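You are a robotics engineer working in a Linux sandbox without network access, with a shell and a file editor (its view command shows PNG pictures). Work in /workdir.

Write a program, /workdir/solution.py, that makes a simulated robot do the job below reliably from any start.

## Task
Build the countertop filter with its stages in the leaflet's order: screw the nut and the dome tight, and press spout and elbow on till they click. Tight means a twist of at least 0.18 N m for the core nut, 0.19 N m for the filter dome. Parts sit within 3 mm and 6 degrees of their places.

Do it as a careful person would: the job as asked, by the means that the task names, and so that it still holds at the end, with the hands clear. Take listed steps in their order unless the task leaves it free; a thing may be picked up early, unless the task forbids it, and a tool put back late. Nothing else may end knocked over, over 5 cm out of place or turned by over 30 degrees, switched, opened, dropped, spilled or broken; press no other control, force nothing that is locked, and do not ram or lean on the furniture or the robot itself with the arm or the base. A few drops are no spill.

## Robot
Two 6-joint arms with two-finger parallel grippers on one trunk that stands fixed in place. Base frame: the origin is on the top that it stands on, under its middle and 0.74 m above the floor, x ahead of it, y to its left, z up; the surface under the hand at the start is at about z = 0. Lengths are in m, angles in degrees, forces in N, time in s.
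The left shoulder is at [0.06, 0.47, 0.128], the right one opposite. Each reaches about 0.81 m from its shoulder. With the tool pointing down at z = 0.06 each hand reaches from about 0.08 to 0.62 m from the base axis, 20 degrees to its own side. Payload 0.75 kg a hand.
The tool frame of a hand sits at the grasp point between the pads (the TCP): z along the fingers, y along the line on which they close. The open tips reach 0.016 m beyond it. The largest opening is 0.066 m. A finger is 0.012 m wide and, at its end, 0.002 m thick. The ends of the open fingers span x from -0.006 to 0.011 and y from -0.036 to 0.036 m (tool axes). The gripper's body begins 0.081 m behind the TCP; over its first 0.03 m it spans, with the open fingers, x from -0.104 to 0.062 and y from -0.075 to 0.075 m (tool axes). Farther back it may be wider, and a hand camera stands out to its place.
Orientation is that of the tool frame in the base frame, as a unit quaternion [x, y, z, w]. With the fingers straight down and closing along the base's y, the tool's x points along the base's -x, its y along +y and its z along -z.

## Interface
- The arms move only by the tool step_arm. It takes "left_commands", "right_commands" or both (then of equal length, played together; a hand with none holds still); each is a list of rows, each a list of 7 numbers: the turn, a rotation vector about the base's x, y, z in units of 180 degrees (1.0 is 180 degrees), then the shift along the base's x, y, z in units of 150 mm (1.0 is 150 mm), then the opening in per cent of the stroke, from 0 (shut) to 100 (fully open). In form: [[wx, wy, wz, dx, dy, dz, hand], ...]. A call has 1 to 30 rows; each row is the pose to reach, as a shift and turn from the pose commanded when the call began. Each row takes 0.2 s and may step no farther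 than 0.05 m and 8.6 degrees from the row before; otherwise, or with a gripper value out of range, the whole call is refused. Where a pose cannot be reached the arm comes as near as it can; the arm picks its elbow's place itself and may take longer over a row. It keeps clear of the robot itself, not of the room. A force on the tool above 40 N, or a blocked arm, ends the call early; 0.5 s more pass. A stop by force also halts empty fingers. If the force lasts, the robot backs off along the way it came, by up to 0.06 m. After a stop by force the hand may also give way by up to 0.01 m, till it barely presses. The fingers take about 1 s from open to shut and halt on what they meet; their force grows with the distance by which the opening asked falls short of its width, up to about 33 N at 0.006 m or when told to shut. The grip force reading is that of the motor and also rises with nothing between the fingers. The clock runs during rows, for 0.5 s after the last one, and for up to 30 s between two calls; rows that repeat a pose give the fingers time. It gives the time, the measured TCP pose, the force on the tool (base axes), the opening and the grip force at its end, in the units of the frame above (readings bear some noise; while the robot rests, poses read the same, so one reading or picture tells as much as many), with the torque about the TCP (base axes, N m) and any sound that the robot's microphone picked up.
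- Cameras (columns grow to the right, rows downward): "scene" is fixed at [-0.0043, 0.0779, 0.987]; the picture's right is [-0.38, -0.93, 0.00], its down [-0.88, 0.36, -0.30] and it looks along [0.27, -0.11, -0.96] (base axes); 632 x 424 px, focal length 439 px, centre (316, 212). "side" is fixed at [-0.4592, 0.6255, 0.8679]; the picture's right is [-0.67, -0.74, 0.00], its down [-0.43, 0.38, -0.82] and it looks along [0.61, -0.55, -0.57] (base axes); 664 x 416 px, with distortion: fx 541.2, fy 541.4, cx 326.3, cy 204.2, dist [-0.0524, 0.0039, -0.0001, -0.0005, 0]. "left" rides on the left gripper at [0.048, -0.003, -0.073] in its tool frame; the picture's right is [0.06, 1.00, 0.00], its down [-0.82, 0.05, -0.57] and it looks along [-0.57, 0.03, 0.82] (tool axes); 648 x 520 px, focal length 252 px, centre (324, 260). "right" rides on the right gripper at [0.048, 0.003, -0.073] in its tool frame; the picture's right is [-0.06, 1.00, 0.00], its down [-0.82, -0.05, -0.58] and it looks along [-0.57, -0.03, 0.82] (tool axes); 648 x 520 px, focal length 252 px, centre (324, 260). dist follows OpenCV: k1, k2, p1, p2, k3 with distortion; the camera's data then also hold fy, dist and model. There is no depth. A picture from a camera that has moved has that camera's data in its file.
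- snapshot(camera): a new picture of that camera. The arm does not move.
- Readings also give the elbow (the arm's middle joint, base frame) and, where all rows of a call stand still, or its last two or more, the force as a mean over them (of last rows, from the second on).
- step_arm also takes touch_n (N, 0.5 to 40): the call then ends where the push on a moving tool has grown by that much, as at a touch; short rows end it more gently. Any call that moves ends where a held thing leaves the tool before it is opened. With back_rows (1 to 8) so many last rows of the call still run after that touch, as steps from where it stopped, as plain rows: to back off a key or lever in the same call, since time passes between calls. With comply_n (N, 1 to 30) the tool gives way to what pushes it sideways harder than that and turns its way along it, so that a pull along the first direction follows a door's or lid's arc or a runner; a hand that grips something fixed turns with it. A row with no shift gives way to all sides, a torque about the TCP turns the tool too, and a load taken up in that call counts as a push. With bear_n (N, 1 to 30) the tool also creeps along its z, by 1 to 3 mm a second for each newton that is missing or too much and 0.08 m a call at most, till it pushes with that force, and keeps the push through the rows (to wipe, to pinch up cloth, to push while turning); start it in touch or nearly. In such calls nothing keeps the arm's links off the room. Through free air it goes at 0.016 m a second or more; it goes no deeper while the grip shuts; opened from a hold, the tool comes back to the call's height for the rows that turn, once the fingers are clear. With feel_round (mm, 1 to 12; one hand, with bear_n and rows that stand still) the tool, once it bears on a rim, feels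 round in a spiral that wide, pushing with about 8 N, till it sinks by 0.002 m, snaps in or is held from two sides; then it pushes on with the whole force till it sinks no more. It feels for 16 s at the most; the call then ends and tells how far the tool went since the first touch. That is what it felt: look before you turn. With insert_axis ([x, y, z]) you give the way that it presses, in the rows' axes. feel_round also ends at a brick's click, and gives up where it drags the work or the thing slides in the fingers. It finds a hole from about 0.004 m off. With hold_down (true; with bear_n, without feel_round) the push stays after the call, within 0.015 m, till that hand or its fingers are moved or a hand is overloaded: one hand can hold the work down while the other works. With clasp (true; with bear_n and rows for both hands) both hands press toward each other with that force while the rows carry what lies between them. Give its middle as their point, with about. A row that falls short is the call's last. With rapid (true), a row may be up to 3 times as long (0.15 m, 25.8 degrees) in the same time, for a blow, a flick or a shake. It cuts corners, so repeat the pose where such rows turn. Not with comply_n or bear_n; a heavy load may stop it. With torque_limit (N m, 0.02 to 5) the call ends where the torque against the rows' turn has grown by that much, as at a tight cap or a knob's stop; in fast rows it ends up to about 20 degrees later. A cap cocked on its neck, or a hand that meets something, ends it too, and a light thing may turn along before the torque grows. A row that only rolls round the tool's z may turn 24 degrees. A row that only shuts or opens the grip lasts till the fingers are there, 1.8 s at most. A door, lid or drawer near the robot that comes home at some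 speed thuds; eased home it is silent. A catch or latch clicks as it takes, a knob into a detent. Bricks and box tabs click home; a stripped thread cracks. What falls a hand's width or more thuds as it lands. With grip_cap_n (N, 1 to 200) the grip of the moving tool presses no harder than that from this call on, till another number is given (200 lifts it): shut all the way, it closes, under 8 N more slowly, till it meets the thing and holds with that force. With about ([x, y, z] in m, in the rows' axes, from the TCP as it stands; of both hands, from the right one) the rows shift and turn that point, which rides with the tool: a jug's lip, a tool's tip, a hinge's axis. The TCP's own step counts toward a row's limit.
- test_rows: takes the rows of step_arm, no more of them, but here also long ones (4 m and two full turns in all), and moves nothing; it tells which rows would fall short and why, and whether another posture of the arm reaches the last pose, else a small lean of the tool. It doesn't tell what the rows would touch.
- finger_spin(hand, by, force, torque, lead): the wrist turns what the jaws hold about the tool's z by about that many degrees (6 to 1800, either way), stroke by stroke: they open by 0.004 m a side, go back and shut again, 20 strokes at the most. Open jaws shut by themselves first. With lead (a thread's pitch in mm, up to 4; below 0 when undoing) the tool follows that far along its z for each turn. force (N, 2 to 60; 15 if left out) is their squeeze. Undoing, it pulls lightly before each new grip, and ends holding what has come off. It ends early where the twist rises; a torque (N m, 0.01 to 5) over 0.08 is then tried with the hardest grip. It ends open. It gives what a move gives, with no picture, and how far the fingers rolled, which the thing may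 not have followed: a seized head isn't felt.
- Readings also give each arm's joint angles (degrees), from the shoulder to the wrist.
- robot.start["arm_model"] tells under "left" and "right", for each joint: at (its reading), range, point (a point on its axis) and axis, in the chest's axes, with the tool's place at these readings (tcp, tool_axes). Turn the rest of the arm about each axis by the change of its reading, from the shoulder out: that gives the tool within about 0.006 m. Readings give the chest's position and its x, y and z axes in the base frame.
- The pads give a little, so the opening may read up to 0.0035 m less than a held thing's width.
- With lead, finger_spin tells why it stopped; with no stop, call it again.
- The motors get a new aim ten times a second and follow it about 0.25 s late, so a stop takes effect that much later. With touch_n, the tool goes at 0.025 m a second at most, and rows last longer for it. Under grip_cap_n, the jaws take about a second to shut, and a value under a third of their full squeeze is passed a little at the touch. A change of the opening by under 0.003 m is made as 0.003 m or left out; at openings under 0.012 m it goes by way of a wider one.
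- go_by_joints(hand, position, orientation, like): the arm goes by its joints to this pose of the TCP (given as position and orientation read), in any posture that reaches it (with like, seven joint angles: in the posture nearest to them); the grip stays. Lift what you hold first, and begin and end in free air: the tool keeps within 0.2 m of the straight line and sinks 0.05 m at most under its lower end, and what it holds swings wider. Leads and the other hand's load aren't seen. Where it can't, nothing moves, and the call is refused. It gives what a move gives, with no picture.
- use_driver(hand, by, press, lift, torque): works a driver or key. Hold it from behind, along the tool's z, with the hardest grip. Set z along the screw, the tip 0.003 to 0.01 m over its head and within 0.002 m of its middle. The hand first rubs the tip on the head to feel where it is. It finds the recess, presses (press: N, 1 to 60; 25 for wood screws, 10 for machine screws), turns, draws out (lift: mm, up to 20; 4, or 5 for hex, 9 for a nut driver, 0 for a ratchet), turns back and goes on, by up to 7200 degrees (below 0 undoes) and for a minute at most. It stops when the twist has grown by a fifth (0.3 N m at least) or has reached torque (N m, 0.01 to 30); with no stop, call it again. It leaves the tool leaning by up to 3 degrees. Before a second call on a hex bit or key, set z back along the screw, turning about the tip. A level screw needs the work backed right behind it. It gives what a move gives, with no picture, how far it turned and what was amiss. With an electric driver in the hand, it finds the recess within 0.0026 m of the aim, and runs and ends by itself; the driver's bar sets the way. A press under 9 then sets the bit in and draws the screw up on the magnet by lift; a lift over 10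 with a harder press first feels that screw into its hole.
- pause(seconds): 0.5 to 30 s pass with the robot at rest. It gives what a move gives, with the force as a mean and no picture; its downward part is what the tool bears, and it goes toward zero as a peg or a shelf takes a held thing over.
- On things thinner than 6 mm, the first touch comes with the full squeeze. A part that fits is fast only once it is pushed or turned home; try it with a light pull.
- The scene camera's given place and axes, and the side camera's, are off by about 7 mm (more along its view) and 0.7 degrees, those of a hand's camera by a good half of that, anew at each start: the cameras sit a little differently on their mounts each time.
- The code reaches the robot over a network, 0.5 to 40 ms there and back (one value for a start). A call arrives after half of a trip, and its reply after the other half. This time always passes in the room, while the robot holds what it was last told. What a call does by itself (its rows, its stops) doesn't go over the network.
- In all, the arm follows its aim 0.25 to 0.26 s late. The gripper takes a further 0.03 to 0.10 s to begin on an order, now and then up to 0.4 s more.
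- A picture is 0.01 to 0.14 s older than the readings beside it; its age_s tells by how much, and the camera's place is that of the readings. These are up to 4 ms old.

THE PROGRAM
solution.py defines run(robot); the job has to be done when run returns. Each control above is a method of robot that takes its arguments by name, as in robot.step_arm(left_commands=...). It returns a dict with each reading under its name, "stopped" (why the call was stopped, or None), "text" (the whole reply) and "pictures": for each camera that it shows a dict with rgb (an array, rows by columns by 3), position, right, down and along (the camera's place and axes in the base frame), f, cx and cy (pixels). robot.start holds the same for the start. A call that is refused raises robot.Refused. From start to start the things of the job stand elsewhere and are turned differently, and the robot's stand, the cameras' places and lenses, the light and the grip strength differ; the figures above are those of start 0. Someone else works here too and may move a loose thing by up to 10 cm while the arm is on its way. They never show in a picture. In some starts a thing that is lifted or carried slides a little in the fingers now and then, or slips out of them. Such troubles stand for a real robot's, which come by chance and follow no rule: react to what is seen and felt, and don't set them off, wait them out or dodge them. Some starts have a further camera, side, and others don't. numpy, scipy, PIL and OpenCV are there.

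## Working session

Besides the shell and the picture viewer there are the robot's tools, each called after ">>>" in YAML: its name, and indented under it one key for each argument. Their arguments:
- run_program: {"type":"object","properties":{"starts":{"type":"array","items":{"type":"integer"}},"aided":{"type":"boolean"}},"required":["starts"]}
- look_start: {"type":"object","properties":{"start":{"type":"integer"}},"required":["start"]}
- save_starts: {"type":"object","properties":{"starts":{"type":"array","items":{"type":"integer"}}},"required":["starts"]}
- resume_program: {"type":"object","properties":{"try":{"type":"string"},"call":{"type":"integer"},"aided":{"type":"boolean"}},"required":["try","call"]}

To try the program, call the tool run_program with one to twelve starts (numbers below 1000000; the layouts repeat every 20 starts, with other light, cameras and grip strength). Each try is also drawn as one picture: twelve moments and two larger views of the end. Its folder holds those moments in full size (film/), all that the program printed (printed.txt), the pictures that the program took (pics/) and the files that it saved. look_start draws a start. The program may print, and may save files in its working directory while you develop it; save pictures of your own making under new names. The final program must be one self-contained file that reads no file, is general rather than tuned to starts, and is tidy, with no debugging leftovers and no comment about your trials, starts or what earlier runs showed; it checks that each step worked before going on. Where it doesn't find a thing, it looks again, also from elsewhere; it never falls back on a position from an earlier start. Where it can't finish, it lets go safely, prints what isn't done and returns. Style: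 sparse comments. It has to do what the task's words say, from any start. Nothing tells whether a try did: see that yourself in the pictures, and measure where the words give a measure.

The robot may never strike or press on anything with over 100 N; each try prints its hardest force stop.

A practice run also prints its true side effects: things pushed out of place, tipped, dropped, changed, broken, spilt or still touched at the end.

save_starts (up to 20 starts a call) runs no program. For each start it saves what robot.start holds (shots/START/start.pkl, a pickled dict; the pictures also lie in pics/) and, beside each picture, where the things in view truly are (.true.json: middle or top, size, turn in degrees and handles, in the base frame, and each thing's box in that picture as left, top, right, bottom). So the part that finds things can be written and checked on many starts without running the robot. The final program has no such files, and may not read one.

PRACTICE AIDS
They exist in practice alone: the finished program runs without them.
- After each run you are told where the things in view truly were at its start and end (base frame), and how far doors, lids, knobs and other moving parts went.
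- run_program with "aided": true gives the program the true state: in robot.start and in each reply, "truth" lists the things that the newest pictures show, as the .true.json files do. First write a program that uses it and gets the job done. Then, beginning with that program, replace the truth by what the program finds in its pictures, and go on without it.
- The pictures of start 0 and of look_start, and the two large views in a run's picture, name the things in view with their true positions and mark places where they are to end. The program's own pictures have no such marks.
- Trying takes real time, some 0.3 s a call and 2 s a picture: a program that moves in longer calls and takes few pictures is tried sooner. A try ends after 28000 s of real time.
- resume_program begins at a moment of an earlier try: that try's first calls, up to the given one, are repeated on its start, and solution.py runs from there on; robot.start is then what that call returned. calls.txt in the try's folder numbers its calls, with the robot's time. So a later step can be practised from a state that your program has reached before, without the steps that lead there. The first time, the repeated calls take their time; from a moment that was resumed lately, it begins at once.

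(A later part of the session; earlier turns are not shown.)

>>> run_program:
  starts: [300,301,302,303,304,305,306,307,308,309,310,311]

```text
start 300: the program ran to its end; ended at 1088 s after 676 calls; force stops 0; side effects: none; picture: runs/048_start300/film.png
truly, at the start (base frame, m): filter base middle [0.24, -0.061, 0.082], turned 132.0 degrees; core seal middle [0.297, 0.189, 0.014], turned 87.0 degrees; sediment stage middle [0.344, 0.121, 0.014], turned 87.0 degrees; alloy stage middle [0.261, 0.256, 0.014], turned 87.0 degrees; carbon stage middle [0.417, 0.182, 0.014], turned 87.0 degrees; mineral stage middle [0.254, 0.126, 0.014], turned 87.0 degrees; stone stage middle [0.351, 0.251, 0.014], turned 87.0 degrees; pressure plate middle [0.216, -0.244, 0.016], turned 93.0 degrees; core nut middle [0.219, -0.309, 0.011], turned -87.0 degrees; filter dome middle [0.371, -0.251, 0.086], turned -87.0 degrees; spout middle [0.349, -0.362, 0.075], turned -87.0 degrees; inlet elbow middle [0.258, -0.373, 0.021], turned -87.0 degrees; stage tray middle [0.342, 0.186, 0.007], turned -93.0 degrees; countertop filter leaflet middle [0.595, -0.055, 0.133], turned -90.0 degrees; dome tray middle [0.304, -0.304, 0.016], turned -87.0 degrees; red tea towel middle [0.336, 0.425, 0.022], its own corners [[0.377, 0.407, 0.001], [0.431, 0.338, 0.044], [0.276, 0.401, 0.001], [0.337, 0.542, 0.001]], 21% lying open
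truly, at the end (base frame, m): filter base middle [0.237, -0.063, 0.082], turned 135.0 degrees; core seal middle [0.237, -0.063, 0.04], turned -31.0 degrees; sediment stage middle [0.237, -0.063, 0.052], turned -31.0 degrees; alloy stage middle [0.238, -0.063, 0.072], turned -51.0 degrees; carbon stage middle [0.238, -0.063, 0.092], turned -60.0 degrees; mineral stage middle [0.238, -0.063, 0.112], turned -51.0 degrees; stone stage middle [0.238, -0.063, 0.132], turned -76.0 degrees; pressure plate middle [0.238, -0.063, 0.146], turned 115.0 degrees; core nut middle [0.237, -0.063, 0.157], turned -73.0 degrees; filter dome middle [0.237, -0.063, 0.106], turned 3.0 degrees; spout middle [0.227, 0.013, 0.102], turned 133.0 degrees; inlet elbow middle [0.273, -0.128, 0.047], turned 134.0 degrees; red tea towel middle [0.336, 0.425, 0.022], its own corners [[0.377, 0.407, 0.001], [0.431, 0.338, 0.044], [0.276, 0.401, 0.001], [0.337, 0.542, 0.001]], 21% lying open; dome tray middle [0.304, -0.304, 0.016], turned -87.0 degrees; stage tray middle [0.342, 0.186, 0.007], turned -93.0 degrees

start 301: the program ran to its end; ended at 1134 s after 710 calls; force stops 0; side effects: none; picture: runs/048_start301/film.png
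truly, at the start (base frame, m): filter base middle [0.336, -0.115, 0.082], turned -155.0 degrees; core seal middle [0.285, 0.145, 0.014], turned 90.0 degrees; sediment stage middle [0.335, 0.08, 0.014], turned 90.0 degrees; alloy stage middle [0.245, 0.21, 0.014], turned 90.0 degrees; carbon stage middle [0.405, 0.145, 0.014], turned 90.0 degrees; mineral stage middle [0.245, 0.08, 0.014], turned 90.0 degrees; stone stage middle [0.335, 0.21, 0.014], turned 90.0 degrees; pressure plate middle [0.229, -0.3, 0.016], turned 95.0 degrees; core nut middle [0.236, -0.365, 0.011], turned -85.0 degrees; filter dome middle [0.385, -0.301, 0.086], turned -85.0 degrees; spout middle [0.368, -0.413, 0.075], turned -84.0 degrees; inlet elbow middle [0.277, -0.427, 0.021], turned -85.0 degrees; stage tray middle [0.33, 0.145, 0.007], turned -90.0 degrees; dome tray middle [0.32, -0.357, 0.016], turned -85.0 degrees; countertop filter leaflet middle [0.587, -0.102, 0.133], turned -91.0 degrees; red tea towel middle [0.336, 0.375, 0.022], its own corners [[0.377, 0.357, 0.001], [0.431, 0.288, 0.044], [0.276, 0.351, 0.001], [0.337, 0.492, 0.001]], 21% lying open
truly, at the end (base frame, m): filter base middle [0.336, -0.115, 0.082], turned -153.0 degrees; core seal middle [0.336, -0.114, 0.04], turned -158.0 degrees; sediment stage middle [0.336, -0.116, 0.052], turned -178.0 degrees; alloy stage middle [0.336, -0.116, 0.072], turned -172.0 degrees; carbon stage middle [0.336, -0.115, 0.092], turned -39.0 degrees; mineral stage middle [0.336, -0.115, 0.112], turned -146.0 degrees; stone stage middle [0.336, -0.115, 0.132], turned -174.0 degrees; pressure plate middle [0.336, -0.115, 0.146], turned 96.0 degrees; core nut middle [0.336, -0.115, 0.157], turned 50.0 degrees; filter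 dome middle [0.336, -0.115, 0.106], turned 14.0 degrees; spout middle [0.26, -0.102, 0.102], turned -152.0 degrees; inlet elbow middle [0.409, -0.101, 0.047], turned -156.0 degrees; red tea towel middle [0.336, 0.375, 0.022], its own corners [[0.377, 0.357, 0.001], [0.431, 0.288, 0.044], [0.276, 0.351, 0.001], [0.337, 0.492, 0.001]], 21% lying open; dome tray middle [0.327, -0.358, 0.016], turned -85.0 degrees

start 302: the program ran to its end; ended at 1088 s after 713 calls; force stops 0; side effects: none; picture: runs/048_start302/film.png
truly, at the start (base frame, m): filter base middle [0.182, -0.033, 0.082], turned -22.0 degrees; core seal middle [0.235, 0.245, 0.014], turned 90.0 degrees; sediment stage middle [0.285, 0.18, 0.014], turned 90.0 degrees; alloy stage middle [0.195, 0.31, 0.014], turned 90.0 degrees; carbon stage middle [0.355, 0.245, 0.014], turned 90.0 degrees; mineral stage middle [0.195, 0.18, 0.014], turned 90.0 degrees; stone stage middle [0.285, 0.31, 0.014], turned 90.0 degrees; pressure plate middle [0.195, -0.19, 0.016], turned 90.0 degrees; core nut middle [0.195, -0.255, 0.011], turned -90.0 degrees; filter dome middle [0.35, -0.205, 0.086], turned -90.0 degrees; spout middle [0.322, -0.315, 0.075], turned -90.0 degrees; inlet elbow middle [0.23, -0.321, 0.021], turned -90.0 degrees; stage tray middle [0.28, 0.245, 0.007], turned -90.0 degrees; red tea towel middle [0.286, 0.475, 0.022], its own corners [[0.326, 0.457, 0.001], [0.381, 0.388, 0.044], [0.226, 0.451, 0.001], [0.286, 0.592, 0.001]], 21% lying open; countertop filter leaflet middle [0.546, 0.043, 0.133], turned -90.0 degrees; dome tray middle [0.28, -0.255, 0.016], turned -90.0 degrees
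truly, at the end (base frame, m): filter base middle [0.181, -0.034, 0.082], turned -21.0 degrees; core seal middle [0.181, -0.034, 0.04], turned -131.0 degrees; sediment stage middle [0.181, -0.034, 0.052], turned -39.0 degrees; alloy stage middle [0.181, -0.034, 0.072], turned -24.0 degrees; carbon stage middle [0.181, -0.034, 0.092], turned -60.0 degrees; mineral stage middle [0.181, -0.034, 0.112], turned -44.0 degrees; stone stage middle [0.181, -0.034, 0.132], turned -58.0 degrees; pressure plate middle [0.181, -0.034, 0.146], turned 102.0 degrees; core nut middle [0.181, -0.034, 0.157], turned -111.0 degrees; filter dome middle [0.181, -0.034, 0.106], turned -37.0 degrees; spout middle [0.222, -0.098, 0.102], turned -21.0 degrees; inlet elbow middle [0.122, 0.011, 0.047], turned -22.0 degrees; red tea towel middle [0.286, 0.475, 0.022], its own corners [[0.326, 0.457, 0.001], [0.381, 0.388, 0.044], [0.226, 0.451, 0.001], [0.286, 0.592, 0.001]], 21% lying open; stage tray middle [0.28, 0.245, 0.007], turned -90.0 degrees; dome tray middle [0.28, -0.255, 0.016], turned -90.0 degrees

start 303: the program ran to its end; ended at 1292 s after 822 calls; force stops 0; side effects: none; picture: runs/048_start303/film.png
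truly, at the start (base frame, m): filter base middle [0.214, 0.047, 0.082], turned -37.0 degrees; core seal middle [0.235, 0.295, 0.014], turned 90.0 degrees; sediment stage middle [0.285, 0.23, 0.014], turned 90.0 degrees; alloy stage middle [0.195, 0.36, 0.014], turned 90.0 degrees; carbon stage middle [0.355, 0.295, 0.014], turned 90.0 degrees; mineral stage middle [0.195, 0.23, 0.014], turned 90.0 degrees; stone stage middle [0.285, 0.36, 0.014], turned 90.0 degrees; pressure plate middle [0.182, -0.144, 0.016], turned 89.0 degrees; core nut middle [0.18, -0.209, 0.011], turned -91.0 degrees; filter dome middle [0.336, -0.161, 0.086], turned -91.0 degrees; spout middle [0.306, -0.271, 0.075], turned -91.0 degrees; inlet elbow middle [0.214, -0.275, 0.021], turned -91.0 degrees; stage tray middle [0.28, 0.295, 0.007], turned -90.0 degrees; red tea towel middle [0.286, 0.525, 0.022], its own corners [[0.327, 0.507, 0.001], [0.381, 0.438, 0.044], [0.226, 0.501, 0.001], [0.287, 0.642, 0.001]], 21% lying open; dome tray middle [0.265, -0.21, 0.016], turned -91.0 degrees; countertop filter leaflet middle [0.54, 0.104, 0.133], turned -89.0 degrees
truly, at the end (base frame, m): filter base middle [0.214, 0.047, 0.082], turned -37.0 degrees; core seal middle [0.214, 0.047, 0.04], turned 71.0 degrees; sediment stage middle [0.215, 0.047, 0.052], turned 90.0 degrees; alloy stage middle [0.214, 0.047, 0.072], turned 142.0 degrees; carbon stage middle [0.214, 0.047, 0.092], turned -108.0 degrees; mineral stage middle [0.214, 0.047, 0.112], turned 170.0 degrees; stone stage middle [0.214, 0.047, 0.132], turned -80.0 degrees; pressure plate middle [0.214, 0.047, 0.146], turned 87.0 degrees; core nut middle [0.214, 0.047, 0.157], turned -113.0 degrees; filter dome middle [0.214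, 0.047, 0.106], turned -34.0 degrees; spout middle [0.235, -0.026, 0.102], turned -38.0 degrees; inlet elbow middle [0.17, 0.106, 0.047], turned -36.0 degrees; red tea towel middle [0.286, 0.525, 0.022], its own corners [[0.327, 0.507, 0.001], [0.381, 0.438, 0.044], [0.226, 0.501, 0.001], [0.287, 0.642, 0.001]], 21% lying open; stage tray middle [0.28, 0.295, 0.007], turned -90.0 degrees; dome tray middle [0.265, -0.21, 0.016], turned -91.0 degrees

start 304: the program ran to its end; ended at 1144 s after 766 calls; force stops 0; side effects: none; picture: runs/048_start304/film.png
truly, at the start (base frame, m): filter base middle [0.355, -0.042, 0.082], turned 96.0 degrees; core seal middle [0.298, 0.195, 0.014], turned 89.0 degrees; sediment stage middle [0.347, 0.13, 0.014], turned 89.0 degrees; alloy stage middle [0.259, 0.261, 0.014], turned 89.0 degrees; carbon stage middle [0.418, 0.194, 0.014], turned 89.0 degrees; mineral stage middle [0.257, 0.131, 0.014], turned 89.0 degrees; stone stage middle [0.349, 0.26, 0.014], turned 89.0 degrees; pressure plate middle [0.236, -0.239, 0.016], turned 83.0 degrees; core nut middle [0.228, -0.304, 0.011], turned -97.0 degrees; filter dome middle [0.388, -0.273, 0.086], turned -97.0 degrees; spout middle [0.347, -0.379, 0.075], turned -97.0 degrees; inlet elbow middle [0.255, -0.374, 0.021], turned -97.0 degrees; stage tray middle [0.343, 0.195, 0.007], turned -91.0 degrees; dome tray middle [0.312, -0.314, 0.016], turned -97.0 degrees; countertop filter leaflet middle [0.595, -0.055, 0.133], turned -90.0 degrees; red tea towel middle [0.336, 0.425, 0.022], its own corners [[0.376, 0.407, 0.001], [0.431, 0.338, 0.044], [0.276, 0.401, 0.001], [0.336, 0.542, 0.001]], 21% lying open
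truly, at the end (base frame, m): filter base middle [0.353, -0.043, 0.082], turned 96.0 degrees; core seal middle [0.352, -0.043, 0.04], turned 162.0 degrees; sediment stage middle [0.353, -0.043, 0.052], turned 179.0 degrees; alloy stage middle [0.352, -0.043, 0.072], turned -166.0 degrees; carbon stage middle [0.352, -0.043, 0.092], turned -45.0 degrees; mineral stage middle [0.353, -0.043, 0.112], turned -139.0 degrees; stone stage middle [0.353, -0.043, 0.132], turned -169.0 degrees; pressure plate middle [0.353, -0.043, 0.146], turned 96.0 degrees; core nut middle [0.353, -0.043, 0.157], turned -122.0 degrees; filter dome middle [0.353, -0.043, 0.106], turned -6.0 degrees; spout middle [0.391, 0.024, 0.102], turned 96.0 degrees; inlet elbow middle [0.34, -0.116, 0.047], turned 94.0 degrees; red tea towel middle [0.336, 0.425, 0.022], its own corners [[0.376, 0.407, 0.001], [0.431, 0.338, 0.044], [0.276, 0.401, 0.001], [0.336, 0.542, 0.001]], 21% lying open; dome tray middle [0.311, -0.314, 0.016], turned -97.0 degrees; stage tray middle [0.343, 0.195, 0.007], turned -91.0 degrees

start 305: the program ran to its end; ended at 1188 s after 779 calls; force stops 0; side effects: none; picture: runs/048_start305/film.png
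truly, at the start (base frame, m): filter base middle [0.255, -0.07, 0.082], turned 84.0 degrees; core seal middle [0.286, 0.186, 0.014], turned 91.0 degrees; sediment stage middle [0.338, 0.122, 0.014], turned 91.0 degrees; alloy stage middle [0.245, 0.25, 0.014], turned 91.0 degrees; carbon stage middle [0.406, 0.188, 0.014], turned 91.0 degrees; mineral stage middle [0.248, 0.12, 0.014], turned 91.0 degrees; stone stage middle [0.335, 0.252, 0.014], turned 91.0 degrees; pressure plate middle [0.234, -0.253, 0.016], turned 95.0 degrees; core nut middle [0.239, -0.317, 0.011], turned -85.0 degrees; filter dome middle [0.389, -0.254, 0.086], turned -85.0 degrees; spout middle [0.371, -0.366, 0.075], turned -85.0 degrees; inlet elbow middle [0.28, -0.38, 0.021], turned -85.0 degrees; stage tray middle [0.331, 0.187, 0.007], turned -89.0 degrees; dome tray middle [0.324, -0.31, 0.016], turned -85.0 degrees; countertop filter leaflet middle [0.586, -0.035, 0.133], turned -88.0 degrees; red tea towel middle [0.336, 0.425, 0.022], its own corners [[0.377, 0.407, 0.001], [0.431, 0.338, 0.044], [0.276, 0.401, 0.001], [0.337, 0.542, 0.001]], 21% lying open
truly, at the end (base frame, m): filter base middle [0.246, -0.067, 0.082], turned 81.0 degrees; core seal middle [0.246, -0.067, 0.04], turned -21.0 degrees; sediment stage middle [0.246, -0.067, 0.052], turned -33.0 degrees; alloy stage middle [0.246, -0.068, 0.072], turned -57.0 degrees; carbon stage middle [0.247, -0.068, 0.092], turned -60.0 degrees; mineral stage middle [0.246, -0.068, 0.112], turned -53.0 degrees; stone stage middle [0.246, -0.068, 0.132], turned -72.0 degrees; pressure plate middle [0.246, -0.068, 0.146], turned 101.0 degrees; core nut middle [0.246, -0.067, 0.157], turned -105.0 degrees; filter dome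 middle [0.246, -0.067, 0.106], turned -48.0 degrees; spout middle [0.301, -0.013, 0.102], turned 81.0 degrees; inlet elbow middle [0.216, -0.134, 0.047], turned 84.0 degrees; red tea towel middle [0.336, 0.425, 0.022], its own corners [[0.377, 0.407, 0.001], [0.431, 0.338, 0.044], [0.276, 0.401, 0.001], [0.337, 0.542, 0.001]], 21% lying open; dome tray middle [0.323, -0.31, 0.016], turned -85.0 degrees; stage tray middle [0.331, 0.187, 0.007], turned -89.0 degrees

start 306: the program ran to its end; ended at 1091 s after 720 calls; force stops 0; side effects: none; picture: runs/048_start306/film.png
truly, at the start (base frame, m): filter base middle [0.306, -0.059, 0.082], turned -97.0 degrees; core seal middle [0.285, 0.195, 0.014], turned 90.0 degrees; sediment stage middle [0.335, 0.13, 0.014], turned 90.0 degrees; alloy stage middle [0.245, 0.26, 0.014], turned 90.0 degrees; carbon stage middle [0.405, 0.195, 0.014], turned 90.0 degrees; mineral stage middle [0.245, 0.13, 0.014], turned 90.0 degrees; stone stage middle [0.335, 0.26, 0.014], turned 90.0 degrees; pressure plate middle [0.23, -0.239, 0.016], turned 94.0 degrees; core nut middle [0.235, -0.304, 0.011], turned -86.0 degrees; filter dome middle [0.385, -0.243, 0.086], turned -86.0 degrees; spout middle [0.366, -0.355, 0.075], turned -86.0 degrees; inlet elbow middle [0.274, -0.367, 0.021], turned -86.0 degrees; stage tray middle [0.33, 0.195, 0.007], turned -90.0 degrees; red tea towel middle [0.336, 0.425, 0.022], its own corners [[0.376, 0.407, 0.001], [0.431, 0.338, 0.044], [0.276, 0.401, 0.001], [0.336, 0.542, 0.001]], 21% lying open; countertop filter leaflet middle [0.58, -0.047, 0.133], turned -89.0 degrees; dome tray middle [0.319, -0.298, 0.016], turned -86.0 degrees
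truly, at the end (base frame, m): filter base middle [0.301, -0.06, 0.082], turned -95.0 degrees; core seal middle [0.302, -0.061, 0.04], turned 161.0 degrees; sediment stage middle [0.302, -0.06, 0.052], turned -178.0 degrees; alloy stage middle [0.301, -0.06, 0.072], turned -47.0 degrees; carbon stage middle [0.301, -0.06, 0.092], turned -68.0 degrees; mineral stage middle [0.302, -0.061, 0.112], turned -147.0 degrees; stone stage middle [0.302, -0.06, 0.132], turned -68.0 degrees; pressure plate middle [0.301, -0.06, 0.146], turned 107.0 degrees; core nut middle [0.301, -0.06, 0.157], turned -95.0 degrees; filter dome middle [0.301, -0.06, 0.106], turned -19.0 degrees; spout middle [0.251, -0.118, 0.102], turned -95.0 degrees; inlet elbow middle [0.328, 0.009, 0.047], turned -99.0 degrees; red tea towel middle [0.336, 0.425, 0.022], its own corners [[0.376, 0.407, 0.001], [0.431, 0.338, 0.044], [0.276, 0.401, 0.001], [0.336, 0.542, 0.001]], 21% lying open; dome tray middle [0.318, -0.298, 0.016], turned -86.0 degrees; stage tray middle [0.33, 0.195, 0.007], turned -90.0 degrees

start 307: the program ran to its end; ended at 1069 s after 694 calls; force stops 0; side effects: none; picture: runs/048_start307/film.png
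truly, at the start (base frame, m): filter base middle [0.221, -0.039, 0.082], turned -111.0 degrees; core seal middle [0.285, 0.195, 0.014], turned 90.0 degrees; sediment stage middle [0.335, 0.13, 0.014], turned 90.0 degrees; alloy stage middle [0.245, 0.26, 0.014], turned 90.0 degrees; carbon stage middle [0.405, 0.195, 0.014], turned 90.0 degrees; mineral stage middle [0.245, 0.13, 0.014], turned 90.0 degrees; stone stage middle [0.335, 0.26, 0.014], turned 90.0 degrees; pressure plate middle [0.22, -0.253, 0.016], turned 91.0 degrees; core nut middle [0.221, -0.318, 0.011], turned -89.0 degrees; filter dome middle [0.375, -0.266, 0.086], turned -89.0 degrees; spout middle [0.348, -0.377, 0.075], turned -89.0 degrees; inlet elbow middle [0.256, -0.383, 0.021], turned -89.0 degrees; countertop filter leaflet middle [0.581, -0.103, 0.133], turned -91.0 degrees; stage tray middle [0.33, 0.195, 0.007], turned -90.0 degrees; dome tray middle [0.306, -0.317, 0.016], turned -89.0 degrees; red tea towel middle [0.336, 0.425, 0.022], its own corners [[0.376, 0.407, 0.001], [0.431, 0.338, 0.044], [0.276, 0.401, 0.001], [0.336, 0.542, 0.001]], 21% lying open
truly, at the end (base frame, m): filter base middle [0.215, -0.04, 0.082], turned -108.0 degrees; core seal middle [0.214, -0.04, 0.04], turned -17.0 degrees; sediment stage middle [0.215, -0.04, 0.052], turned -18.0 degrees; alloy stage middle [0.215, -0.04, 0.072], turned -27.0 degrees; carbon stage middle [0.215, -0.04, 0.092], turned -64.0 degrees; mineral stage middle [0.215, -0.04, 0.112], turned -55.0 degrees; stone stage middle [0.215, -0.041, 0.132], turned -66.0 degrees; pressure plate middle [0.215, -0.04, 0.146], turned 114.0 degrees; core nut middle [0.215, -0.04, 0.157], turned -66.0 degrees; filter dome middle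 [0.215, -0.04, 0.106], turned 6.0 degrees; spout middle [0.152, -0.086, 0.102], turned -107.0 degrees; inlet elbow middle [0.256, 0.021, 0.047], turned -110.0 degrees; red tea towel middle [0.336, 0.425, 0.022], its own corners [[0.376, 0.407, 0.001], [0.431, 0.338, 0.044], [0.276, 0.401, 0.001], [0.336, 0.542, 0.001]], 21% lying open; dome tray middle [0.304, -0.317, 0.016], turned -89.0 degrees; stage tray middle [0.33, 0.195, 0.007], turned -90.0 degrees

start 308: the program ran to its end; ended at 1243 s after 780 calls; force stops 0; side effects: none; picture: runs/048_start308/film.png
truly, at the start (base frame, m): filter base middle [0.226, -0.062, 0.082], turned 5.0 degrees; core seal middle [0.285, 0.195, 0.014], turned 90.0 degrees; sediment stage middle [0.335, 0.13, 0.014], turned 90.0 degrees; alloy stage middle [0.245, 0.26, 0.014], turned 90.0 degrees; carbon stage middle [0.405, 0.195, 0.014], turned 90.0 degrees; mineral stage middle [0.245, 0.13, 0.014], turned 90.0 degrees; stone stage middle [0.335, 0.26, 0.014], turned 90.0 degrees; pressure plate middle [0.232, -0.238, 0.016], turned 87.0 degrees; core nut middle [0.229, -0.303, 0.011], turned -93.0 degrees; filter dome middle [0.386, -0.26, 0.086], turned -93.0 degrees; spout middle [0.353, -0.369, 0.075], turned -92.0 degrees; inlet elbow middle [0.261, -0.371, 0.021], turned -93.0 degrees; stage tray middle [0.33, 0.195, 0.007], turned -90.0 degrees; countertop filter leaflet middle [0.595, -0.055, 0.133], turned -90.0 degrees; dome tray middle [0.314, -0.307, 0.016], turned -93.0 degrees; red tea towel middle [0.336, 0.425, 0.022], its own corners [[0.376, 0.407, 0.001], [0.431, 0.338, 0.044], [0.276, 0.401, 0.001], [0.336, 0.542, 0.001]], 21% lying open
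truly, at the end (base frame, m): filter base middle [0.227, -0.063, 0.082], turned 4.0 degrees; core seal middle [0.226, -0.064, 0.04], turned -19.0 degrees; sediment stage middle [0.227, -0.063, 0.052], turned -35.0 degrees; alloy stage middle [0.227, -0.063, 0.072], turned -61.0 degrees; carbon stage middle [0.227, -0.064, 0.092], turned -75.0 degrees; mineral stage middle [0.227, -0.064, 0.112], turned -52.0 degrees; stone stage middle [0.227, -0.063, 0.132], turned -70.0 degrees; pressure plate middle [0.226, -0.063, 0.146], turned 112.0 degrees; core nut middle [0.227, -0.063, 0.157], turned -78.0 degrees; filter dome middle [0.227, -0.063, 0.106], turned -28.0 degrees; spout middle [0.291, -0.105, 0.102], turned 3.0 degrees; inlet elbow middle [0.154, -0.048, 0.047], turned 5.0 degrees; red tea towel middle [0.336, 0.425, 0.022], its own corners [[0.376, 0.407, 0.001], [0.431, 0.338, 0.044], [0.276, 0.401, 0.001], [0.336, 0.542, 0.001]], 21% lying open; dome tray middle [0.314, -0.308, 0.016], turned -93.0 degrees; stage tray middle [0.336, 0.193, 0.007], turned -90.0 degrees

start 309: the program ran to its end; ended at 1161 s after 742 calls; force stops 0; side effects: none; picture: runs/048_start309/film.png
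truly, at the start (base frame, m): filter base middle [0.3, -0.057, 0.082], turned 130.0 degrees; core seal middle [0.298, 0.198, 0.014], turned 91.0 degrees; sediment stage middle [0.35, 0.134, 0.014], turned 91.0 degrees; alloy stage middle [0.257, 0.262, 0.014], turned 91.0 degrees; carbon stage middle [0.418, 0.2, 0.014], turned 91.0 degrees; mineral stage middle [0.26, 0.132, 0.014], turned 91.0 degrees; stone stage middle [0.347, 0.264, 0.014], turned 91.0 degrees; pressure plate middle [0.244, -0.247, 0.016], turned 91.0 degrees; core nut middle [0.245, -0.312, 0.011], turned -89.0 degrees; filter dome middle [0.399, -0.259, 0.086], turned -89.0 degrees; spout middle [0.373, -0.37, 0.075], turned -89.0 degrees; inlet elbow middle [0.281, -0.377, 0.021], turned -89.0 degrees; stage tray middle [0.343, 0.199, 0.007], turned -89.0 degrees; countertop filter leaflet middle [0.595, -0.055, 0.133], turned -90.0 degrees; red tea towel middle [0.336, 0.425, 0.022], its own corners [[0.377, 0.407, 0.001], [0.431, 0.338, 0.044], [0.276, 0.401, 0.001], [0.337, 0.542, 0.001]], 21% lying open; dome tray middle [0.33, -0.311, 0.016], turned -89.0 degrees
truly, at the end (base frame, m): filter base middle [0.307, -0.061, 0.082], turned 123.0 degrees; core seal middle [0.307, -0.061, 0.04], turned 172.0 degrees; sediment stage middle [0.307, -0.061, 0.052], turned 172.0 degrees; alloy stage middle [0.307, -0.061, 0.072], turned -178.0 degrees; carbon stage middle [0.306, -0.061, 0.092], turned -66.0 degrees; mineral stage middle [0.306, -0.061, 0.112], turned -144.0 degrees; stone stage middle [0.306, -0.061, 0.132], turned 173.0 degrees; pressure plate middle [0.306, -0.061, 0.146], turned 92.0 degrees; core nut middle [0.307, -0.061, 0.157], turned -97.0 degrees; filter dome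 middle [0.307, -0.061, 0.106], turned -10.0 degrees; spout middle [0.311, 0.016, 0.102], turned 124.0 degrees; inlet elbow middle [0.328, -0.132, 0.047], turned 122.0 degrees; red tea towel middle [0.336, 0.425, 0.022], its own corners [[0.377, 0.407, 0.001], [0.431, 0.338, 0.044], [0.276, 0.401, 0.001], [0.337, 0.542, 0.001]], 21% lying open; dome tray middle [0.329, -0.31, 0.016], turned -89.0 degrees; stage tray middle [0.343, 0.199, 0.007], turned -89.0 degrees

start 310: the program ran to its end; ended at 1217 s after 746 calls; force stops 0; side effects: none; picture: runs/048_start310/film.png
truly, at the start (base frame, m): filter base middle [0.366, -0.062, 0.082], turned 30.0 degrees; core seal middle [0.285, 0.195, 0.014], turned 90.0 degrees; sediment stage middle [0.335, 0.13, 0.014], turned 90.0 degrees; alloy stage middle [0.245, 0.26, 0.014], turned 90.0 degrees; carbon stage middle [0.405, 0.195, 0.014], turned 90.0 degrees; mineral stage middle [0.245, 0.13, 0.014], turned 90.0 degrees; stone stage middle [0.335, 0.26, 0.014], turned 90.0 degrees; pressure plate middle [0.237, -0.252, 0.016], turned 88.0 degrees; core nut middle [0.235, -0.317, 0.011], turned -92.0 degrees; filter dome middle [0.391, -0.271, 0.086], turned -92.0 degrees; spout middle [0.36, -0.381, 0.075], turned -91.0 degrees; inlet elbow middle [0.268, -0.384, 0.021], turned -92.0 degrees; stage tray middle [0.33, 0.195, 0.007], turned -90.0 degrees; dome tray middle [0.32, -0.319, 0.016], turned -92.0 degrees; countertop filter leaflet middle [0.592, -0.049, 0.133], turned -89.0 degrees; red tea towel middle [0.336, 0.425, 0.022], its own corners [[0.377, 0.407, 0.001], [0.431, 0.338, 0.044], [0.276, 0.401, 0.001], [0.337, 0.542, 0.001]], 21% lying open
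truly, at the end (base frame, m): filter base middle [0.368, -0.063, 0.082], turned 29.0 degrees; core seal middle [0.368, -0.064, 0.04], turned -151.0 degrees; sediment stage middle [0.368, -0.063, 0.052], turned -35.0 degrees; alloy stage middle [0.367, -0.064, 0.072], turned -164.0 degrees; carbon stage middle [0.368, -0.064, 0.092], turned -49.0 degrees; mineral stage middle [0.367, -0.064, 0.112], turned -44.0 degrees; stone stage middle [0.368, -0.064, 0.132], turned -63.0 degrees; pressure plate middle [0.368, -0.063, 0.146], turned 98.0 degrees; core nut middle [0.368, -0.063, 0.157], turned -93.0 degrees; filter dome middle [0.368, -0.063, 0.106], turned -4.0 degrees; spout middle [0.446, -0.072, 0.102], turned 33.0 degrees; inlet elbow middle [0.296, -0.08, 0.047], turned 28.0 degrees; red tea towel middle [0.336, 0.425, 0.022], its own corners [[0.377, 0.407, 0.001], [0.431, 0.338, 0.044], [0.276, 0.401, 0.001], [0.337, 0.542, 0.001]], 21% lying open; dome tray middle [0.319, -0.32, 0.016], turned -91.0 degrees; stage tray middle [0.33, 0.195, 0.007], turned -90.0 degrees

start 311: the program ran to its end; ended at 1096 s after 710 calls; force stops 0; side effects: none; picture: runs/048_start311/film.png
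truly, at the start (base frame, m): filter base middle [0.312, -0.046, 0.082], turned 148.0 degrees; core seal middle [0.285, 0.195, 0.014], turned 90.0 degrees; sediment stage middle [0.335, 0.13, 0.014], turned 90.0 degrees; alloy stage middle [0.245, 0.26, 0.014], turned 90.0 degrees; carbon stage middle [0.405, 0.195, 0.014], turned 90.0 degrees; mineral stage middle [0.245, 0.13, 0.014], turned 90.0 degrees; stone stage middle [0.335, 0.26, 0.014], turned 90.0 degrees; pressure plate middle [0.213, -0.239, 0.016], turned 95.0 degrees; core nut middle [0.219, -0.303, 0.011], turned -85.0 degrees; filter dome middle [0.369, -0.24, 0.086], turned -85.0 degrees; spout middle [0.351, -0.352, 0.075], turned -85.0 degrees; inlet elbow middle [0.26, -0.366, 0.021], turned -85.0 degrees; countertop filter leaflet middle [0.583, -0.032, 0.133], turned -88.0 degrees; stage tray middle [0.33, 0.195, 0.007], turned -90.0 degrees; dome tray middle [0.304, -0.296, 0.016], turned -85.0 degrees; red tea towel middle [0.336, 0.425, 0.022], its own corners [[0.376, 0.407, 0.001], [0.431, 0.338, 0.044], [0.276, 0.401, 0.001], [0.336, 0.542, 0.001]], 21% lying open
truly, at the end (base frame, m): filter base middle [0.308, -0.044, 0.082], turned 149.0 degrees; core seal middle [0.308, -0.044, 0.04], turned -169.0 degrees; sediment stage middle [0.308, -0.045, 0.052], turned -178.0 degrees; alloy stage middle [0.308, -0.044, 0.072], turned 177.0 degrees; carbon stage middle [0.308, -0.044, 0.092], turned -69.0 degrees; mineral stage middle [0.308, -0.044, 0.112], turned -132.0 degrees; stone stage middle [0.308, -0.044, 0.132], turned -157.0 degrees; pressure plate middle [0.308, -0.044, 0.146], turned 105.0 degrees; core nut middle [0.308, -0.044, 0.157], turned -84.0 degrees; filter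 dome middle [0.308, -0.044, 0.106], turned -7.0 degrees; spout middle [0.278, 0.026, 0.102], turned 148.0 degrees; inlet elbow middle [0.359, -0.098, 0.047], turned 150.0 degrees; red tea towel middle [0.336, 0.425, 0.022], its own corners [[0.376, 0.407, 0.001], [0.431, 0.338, 0.044], [0.276, 0.401, 0.001], [0.336, 0.542, 0.001]], 21% lying open; dome tray middle [0.304, -0.295, 0.016], turned -85.0 degrees; stage tray middle [0.33, 0.195, 0.007], turned -90.0 degrees
```

```bash
cd /workdir && for s in 300 301 302 303 304 305 306 307 308 309 310 311; do echo "== $s"; cat runs/048_start$s/printed.txt; done; ls runs/048_start300; head -c 1500 runs/048_start300/calls.txt
```

```text
== 300
== 301
== 302
== 303
== 304
== 305
== 306
== 307
== 308
== 309
== 310
== 311
calls.txt
film
film.png
pics
printed.txt
solution.py
1 3.6 s step_arm
2 8.1 s step_arm
3 8.2 s snapshot
4 18.5 s snapshot
5 24.2 s step_arm
6 24.2 s snapshot
7 27.5 s step_arm
8 27.6 s snapshot
9 32.9 s step_arm
10 32.9 s snapshot
11 36.2 s step_arm
12 36.3 s snapshot
13 39.7 s step_arm
14 39.7 s snapshot
15 42.6 s step_arm
16 42.6 s snapshot
17 44.6 s step_arm
18 44.6 s snapshot
19 47.7 s step_arm
20 47.8 s snapshot
21 54.8 s step_arm
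22 54.8 s snapshot
23 56.0 s step_arm
24 57.4 s step_arm
25 58.7 s step_arm
26 59.8 s step_arm
27 61.2 s step_arm
28 67.2 s step_arm
29 67.3 s snapshot
30 68.9 s step_arm
31 70.1 s step_arm
32 70.1 s snapshot
33 71.8 s step_arm
34 72.8 s step_arm
35 72.8 s snapshot
36 74.6 s step_arm
37 76.0 s step_arm
38 77.1 s step_arm
39 78.4 s step_arm
40 79.4 s step_arm
41 80.5 s step_arm
42 82.0 s step_arm
43 83.4 s step_arm
44 84.7 s step_arm
45 86.0 s step_arm
46 87.4 s step_arm
47 88.7 s step_arm
48 90.1 s step_arm
49 91.5 s step_arm
50 92.8 s step_arm
51 94.2 s step_arm
52 95.7 s step_arm
53 97.1 s step_arm
54 98.6 s step_arm
55 98.6 s snapshot
56 100.5 s step_arm
57 101.4 s step_arm
58 102.6 s step_arm
59 103.9 s step_arm
60 105.2 s step_arm
61 106.3 s step_arm
62 107.7 s step_arm
63 109.0 s step_arm
64 110.8 s step_arm
65 112.5 s step_arm
66 112.5 s snapshot
67 116.2 s step_arm
68 116.2 s snapshot
69 122.3 s step_arm
70 122.4 s snapshot
71 123.6 s step_arm
72 124.5 s step_arm
73 125.4 s step_arm
74 126.4 s step_arm
75 127.7 s step_arm
76 129.1 s step_arm
77 130.0 s step_arm
78 130.9 s step_arm
79 132.
```

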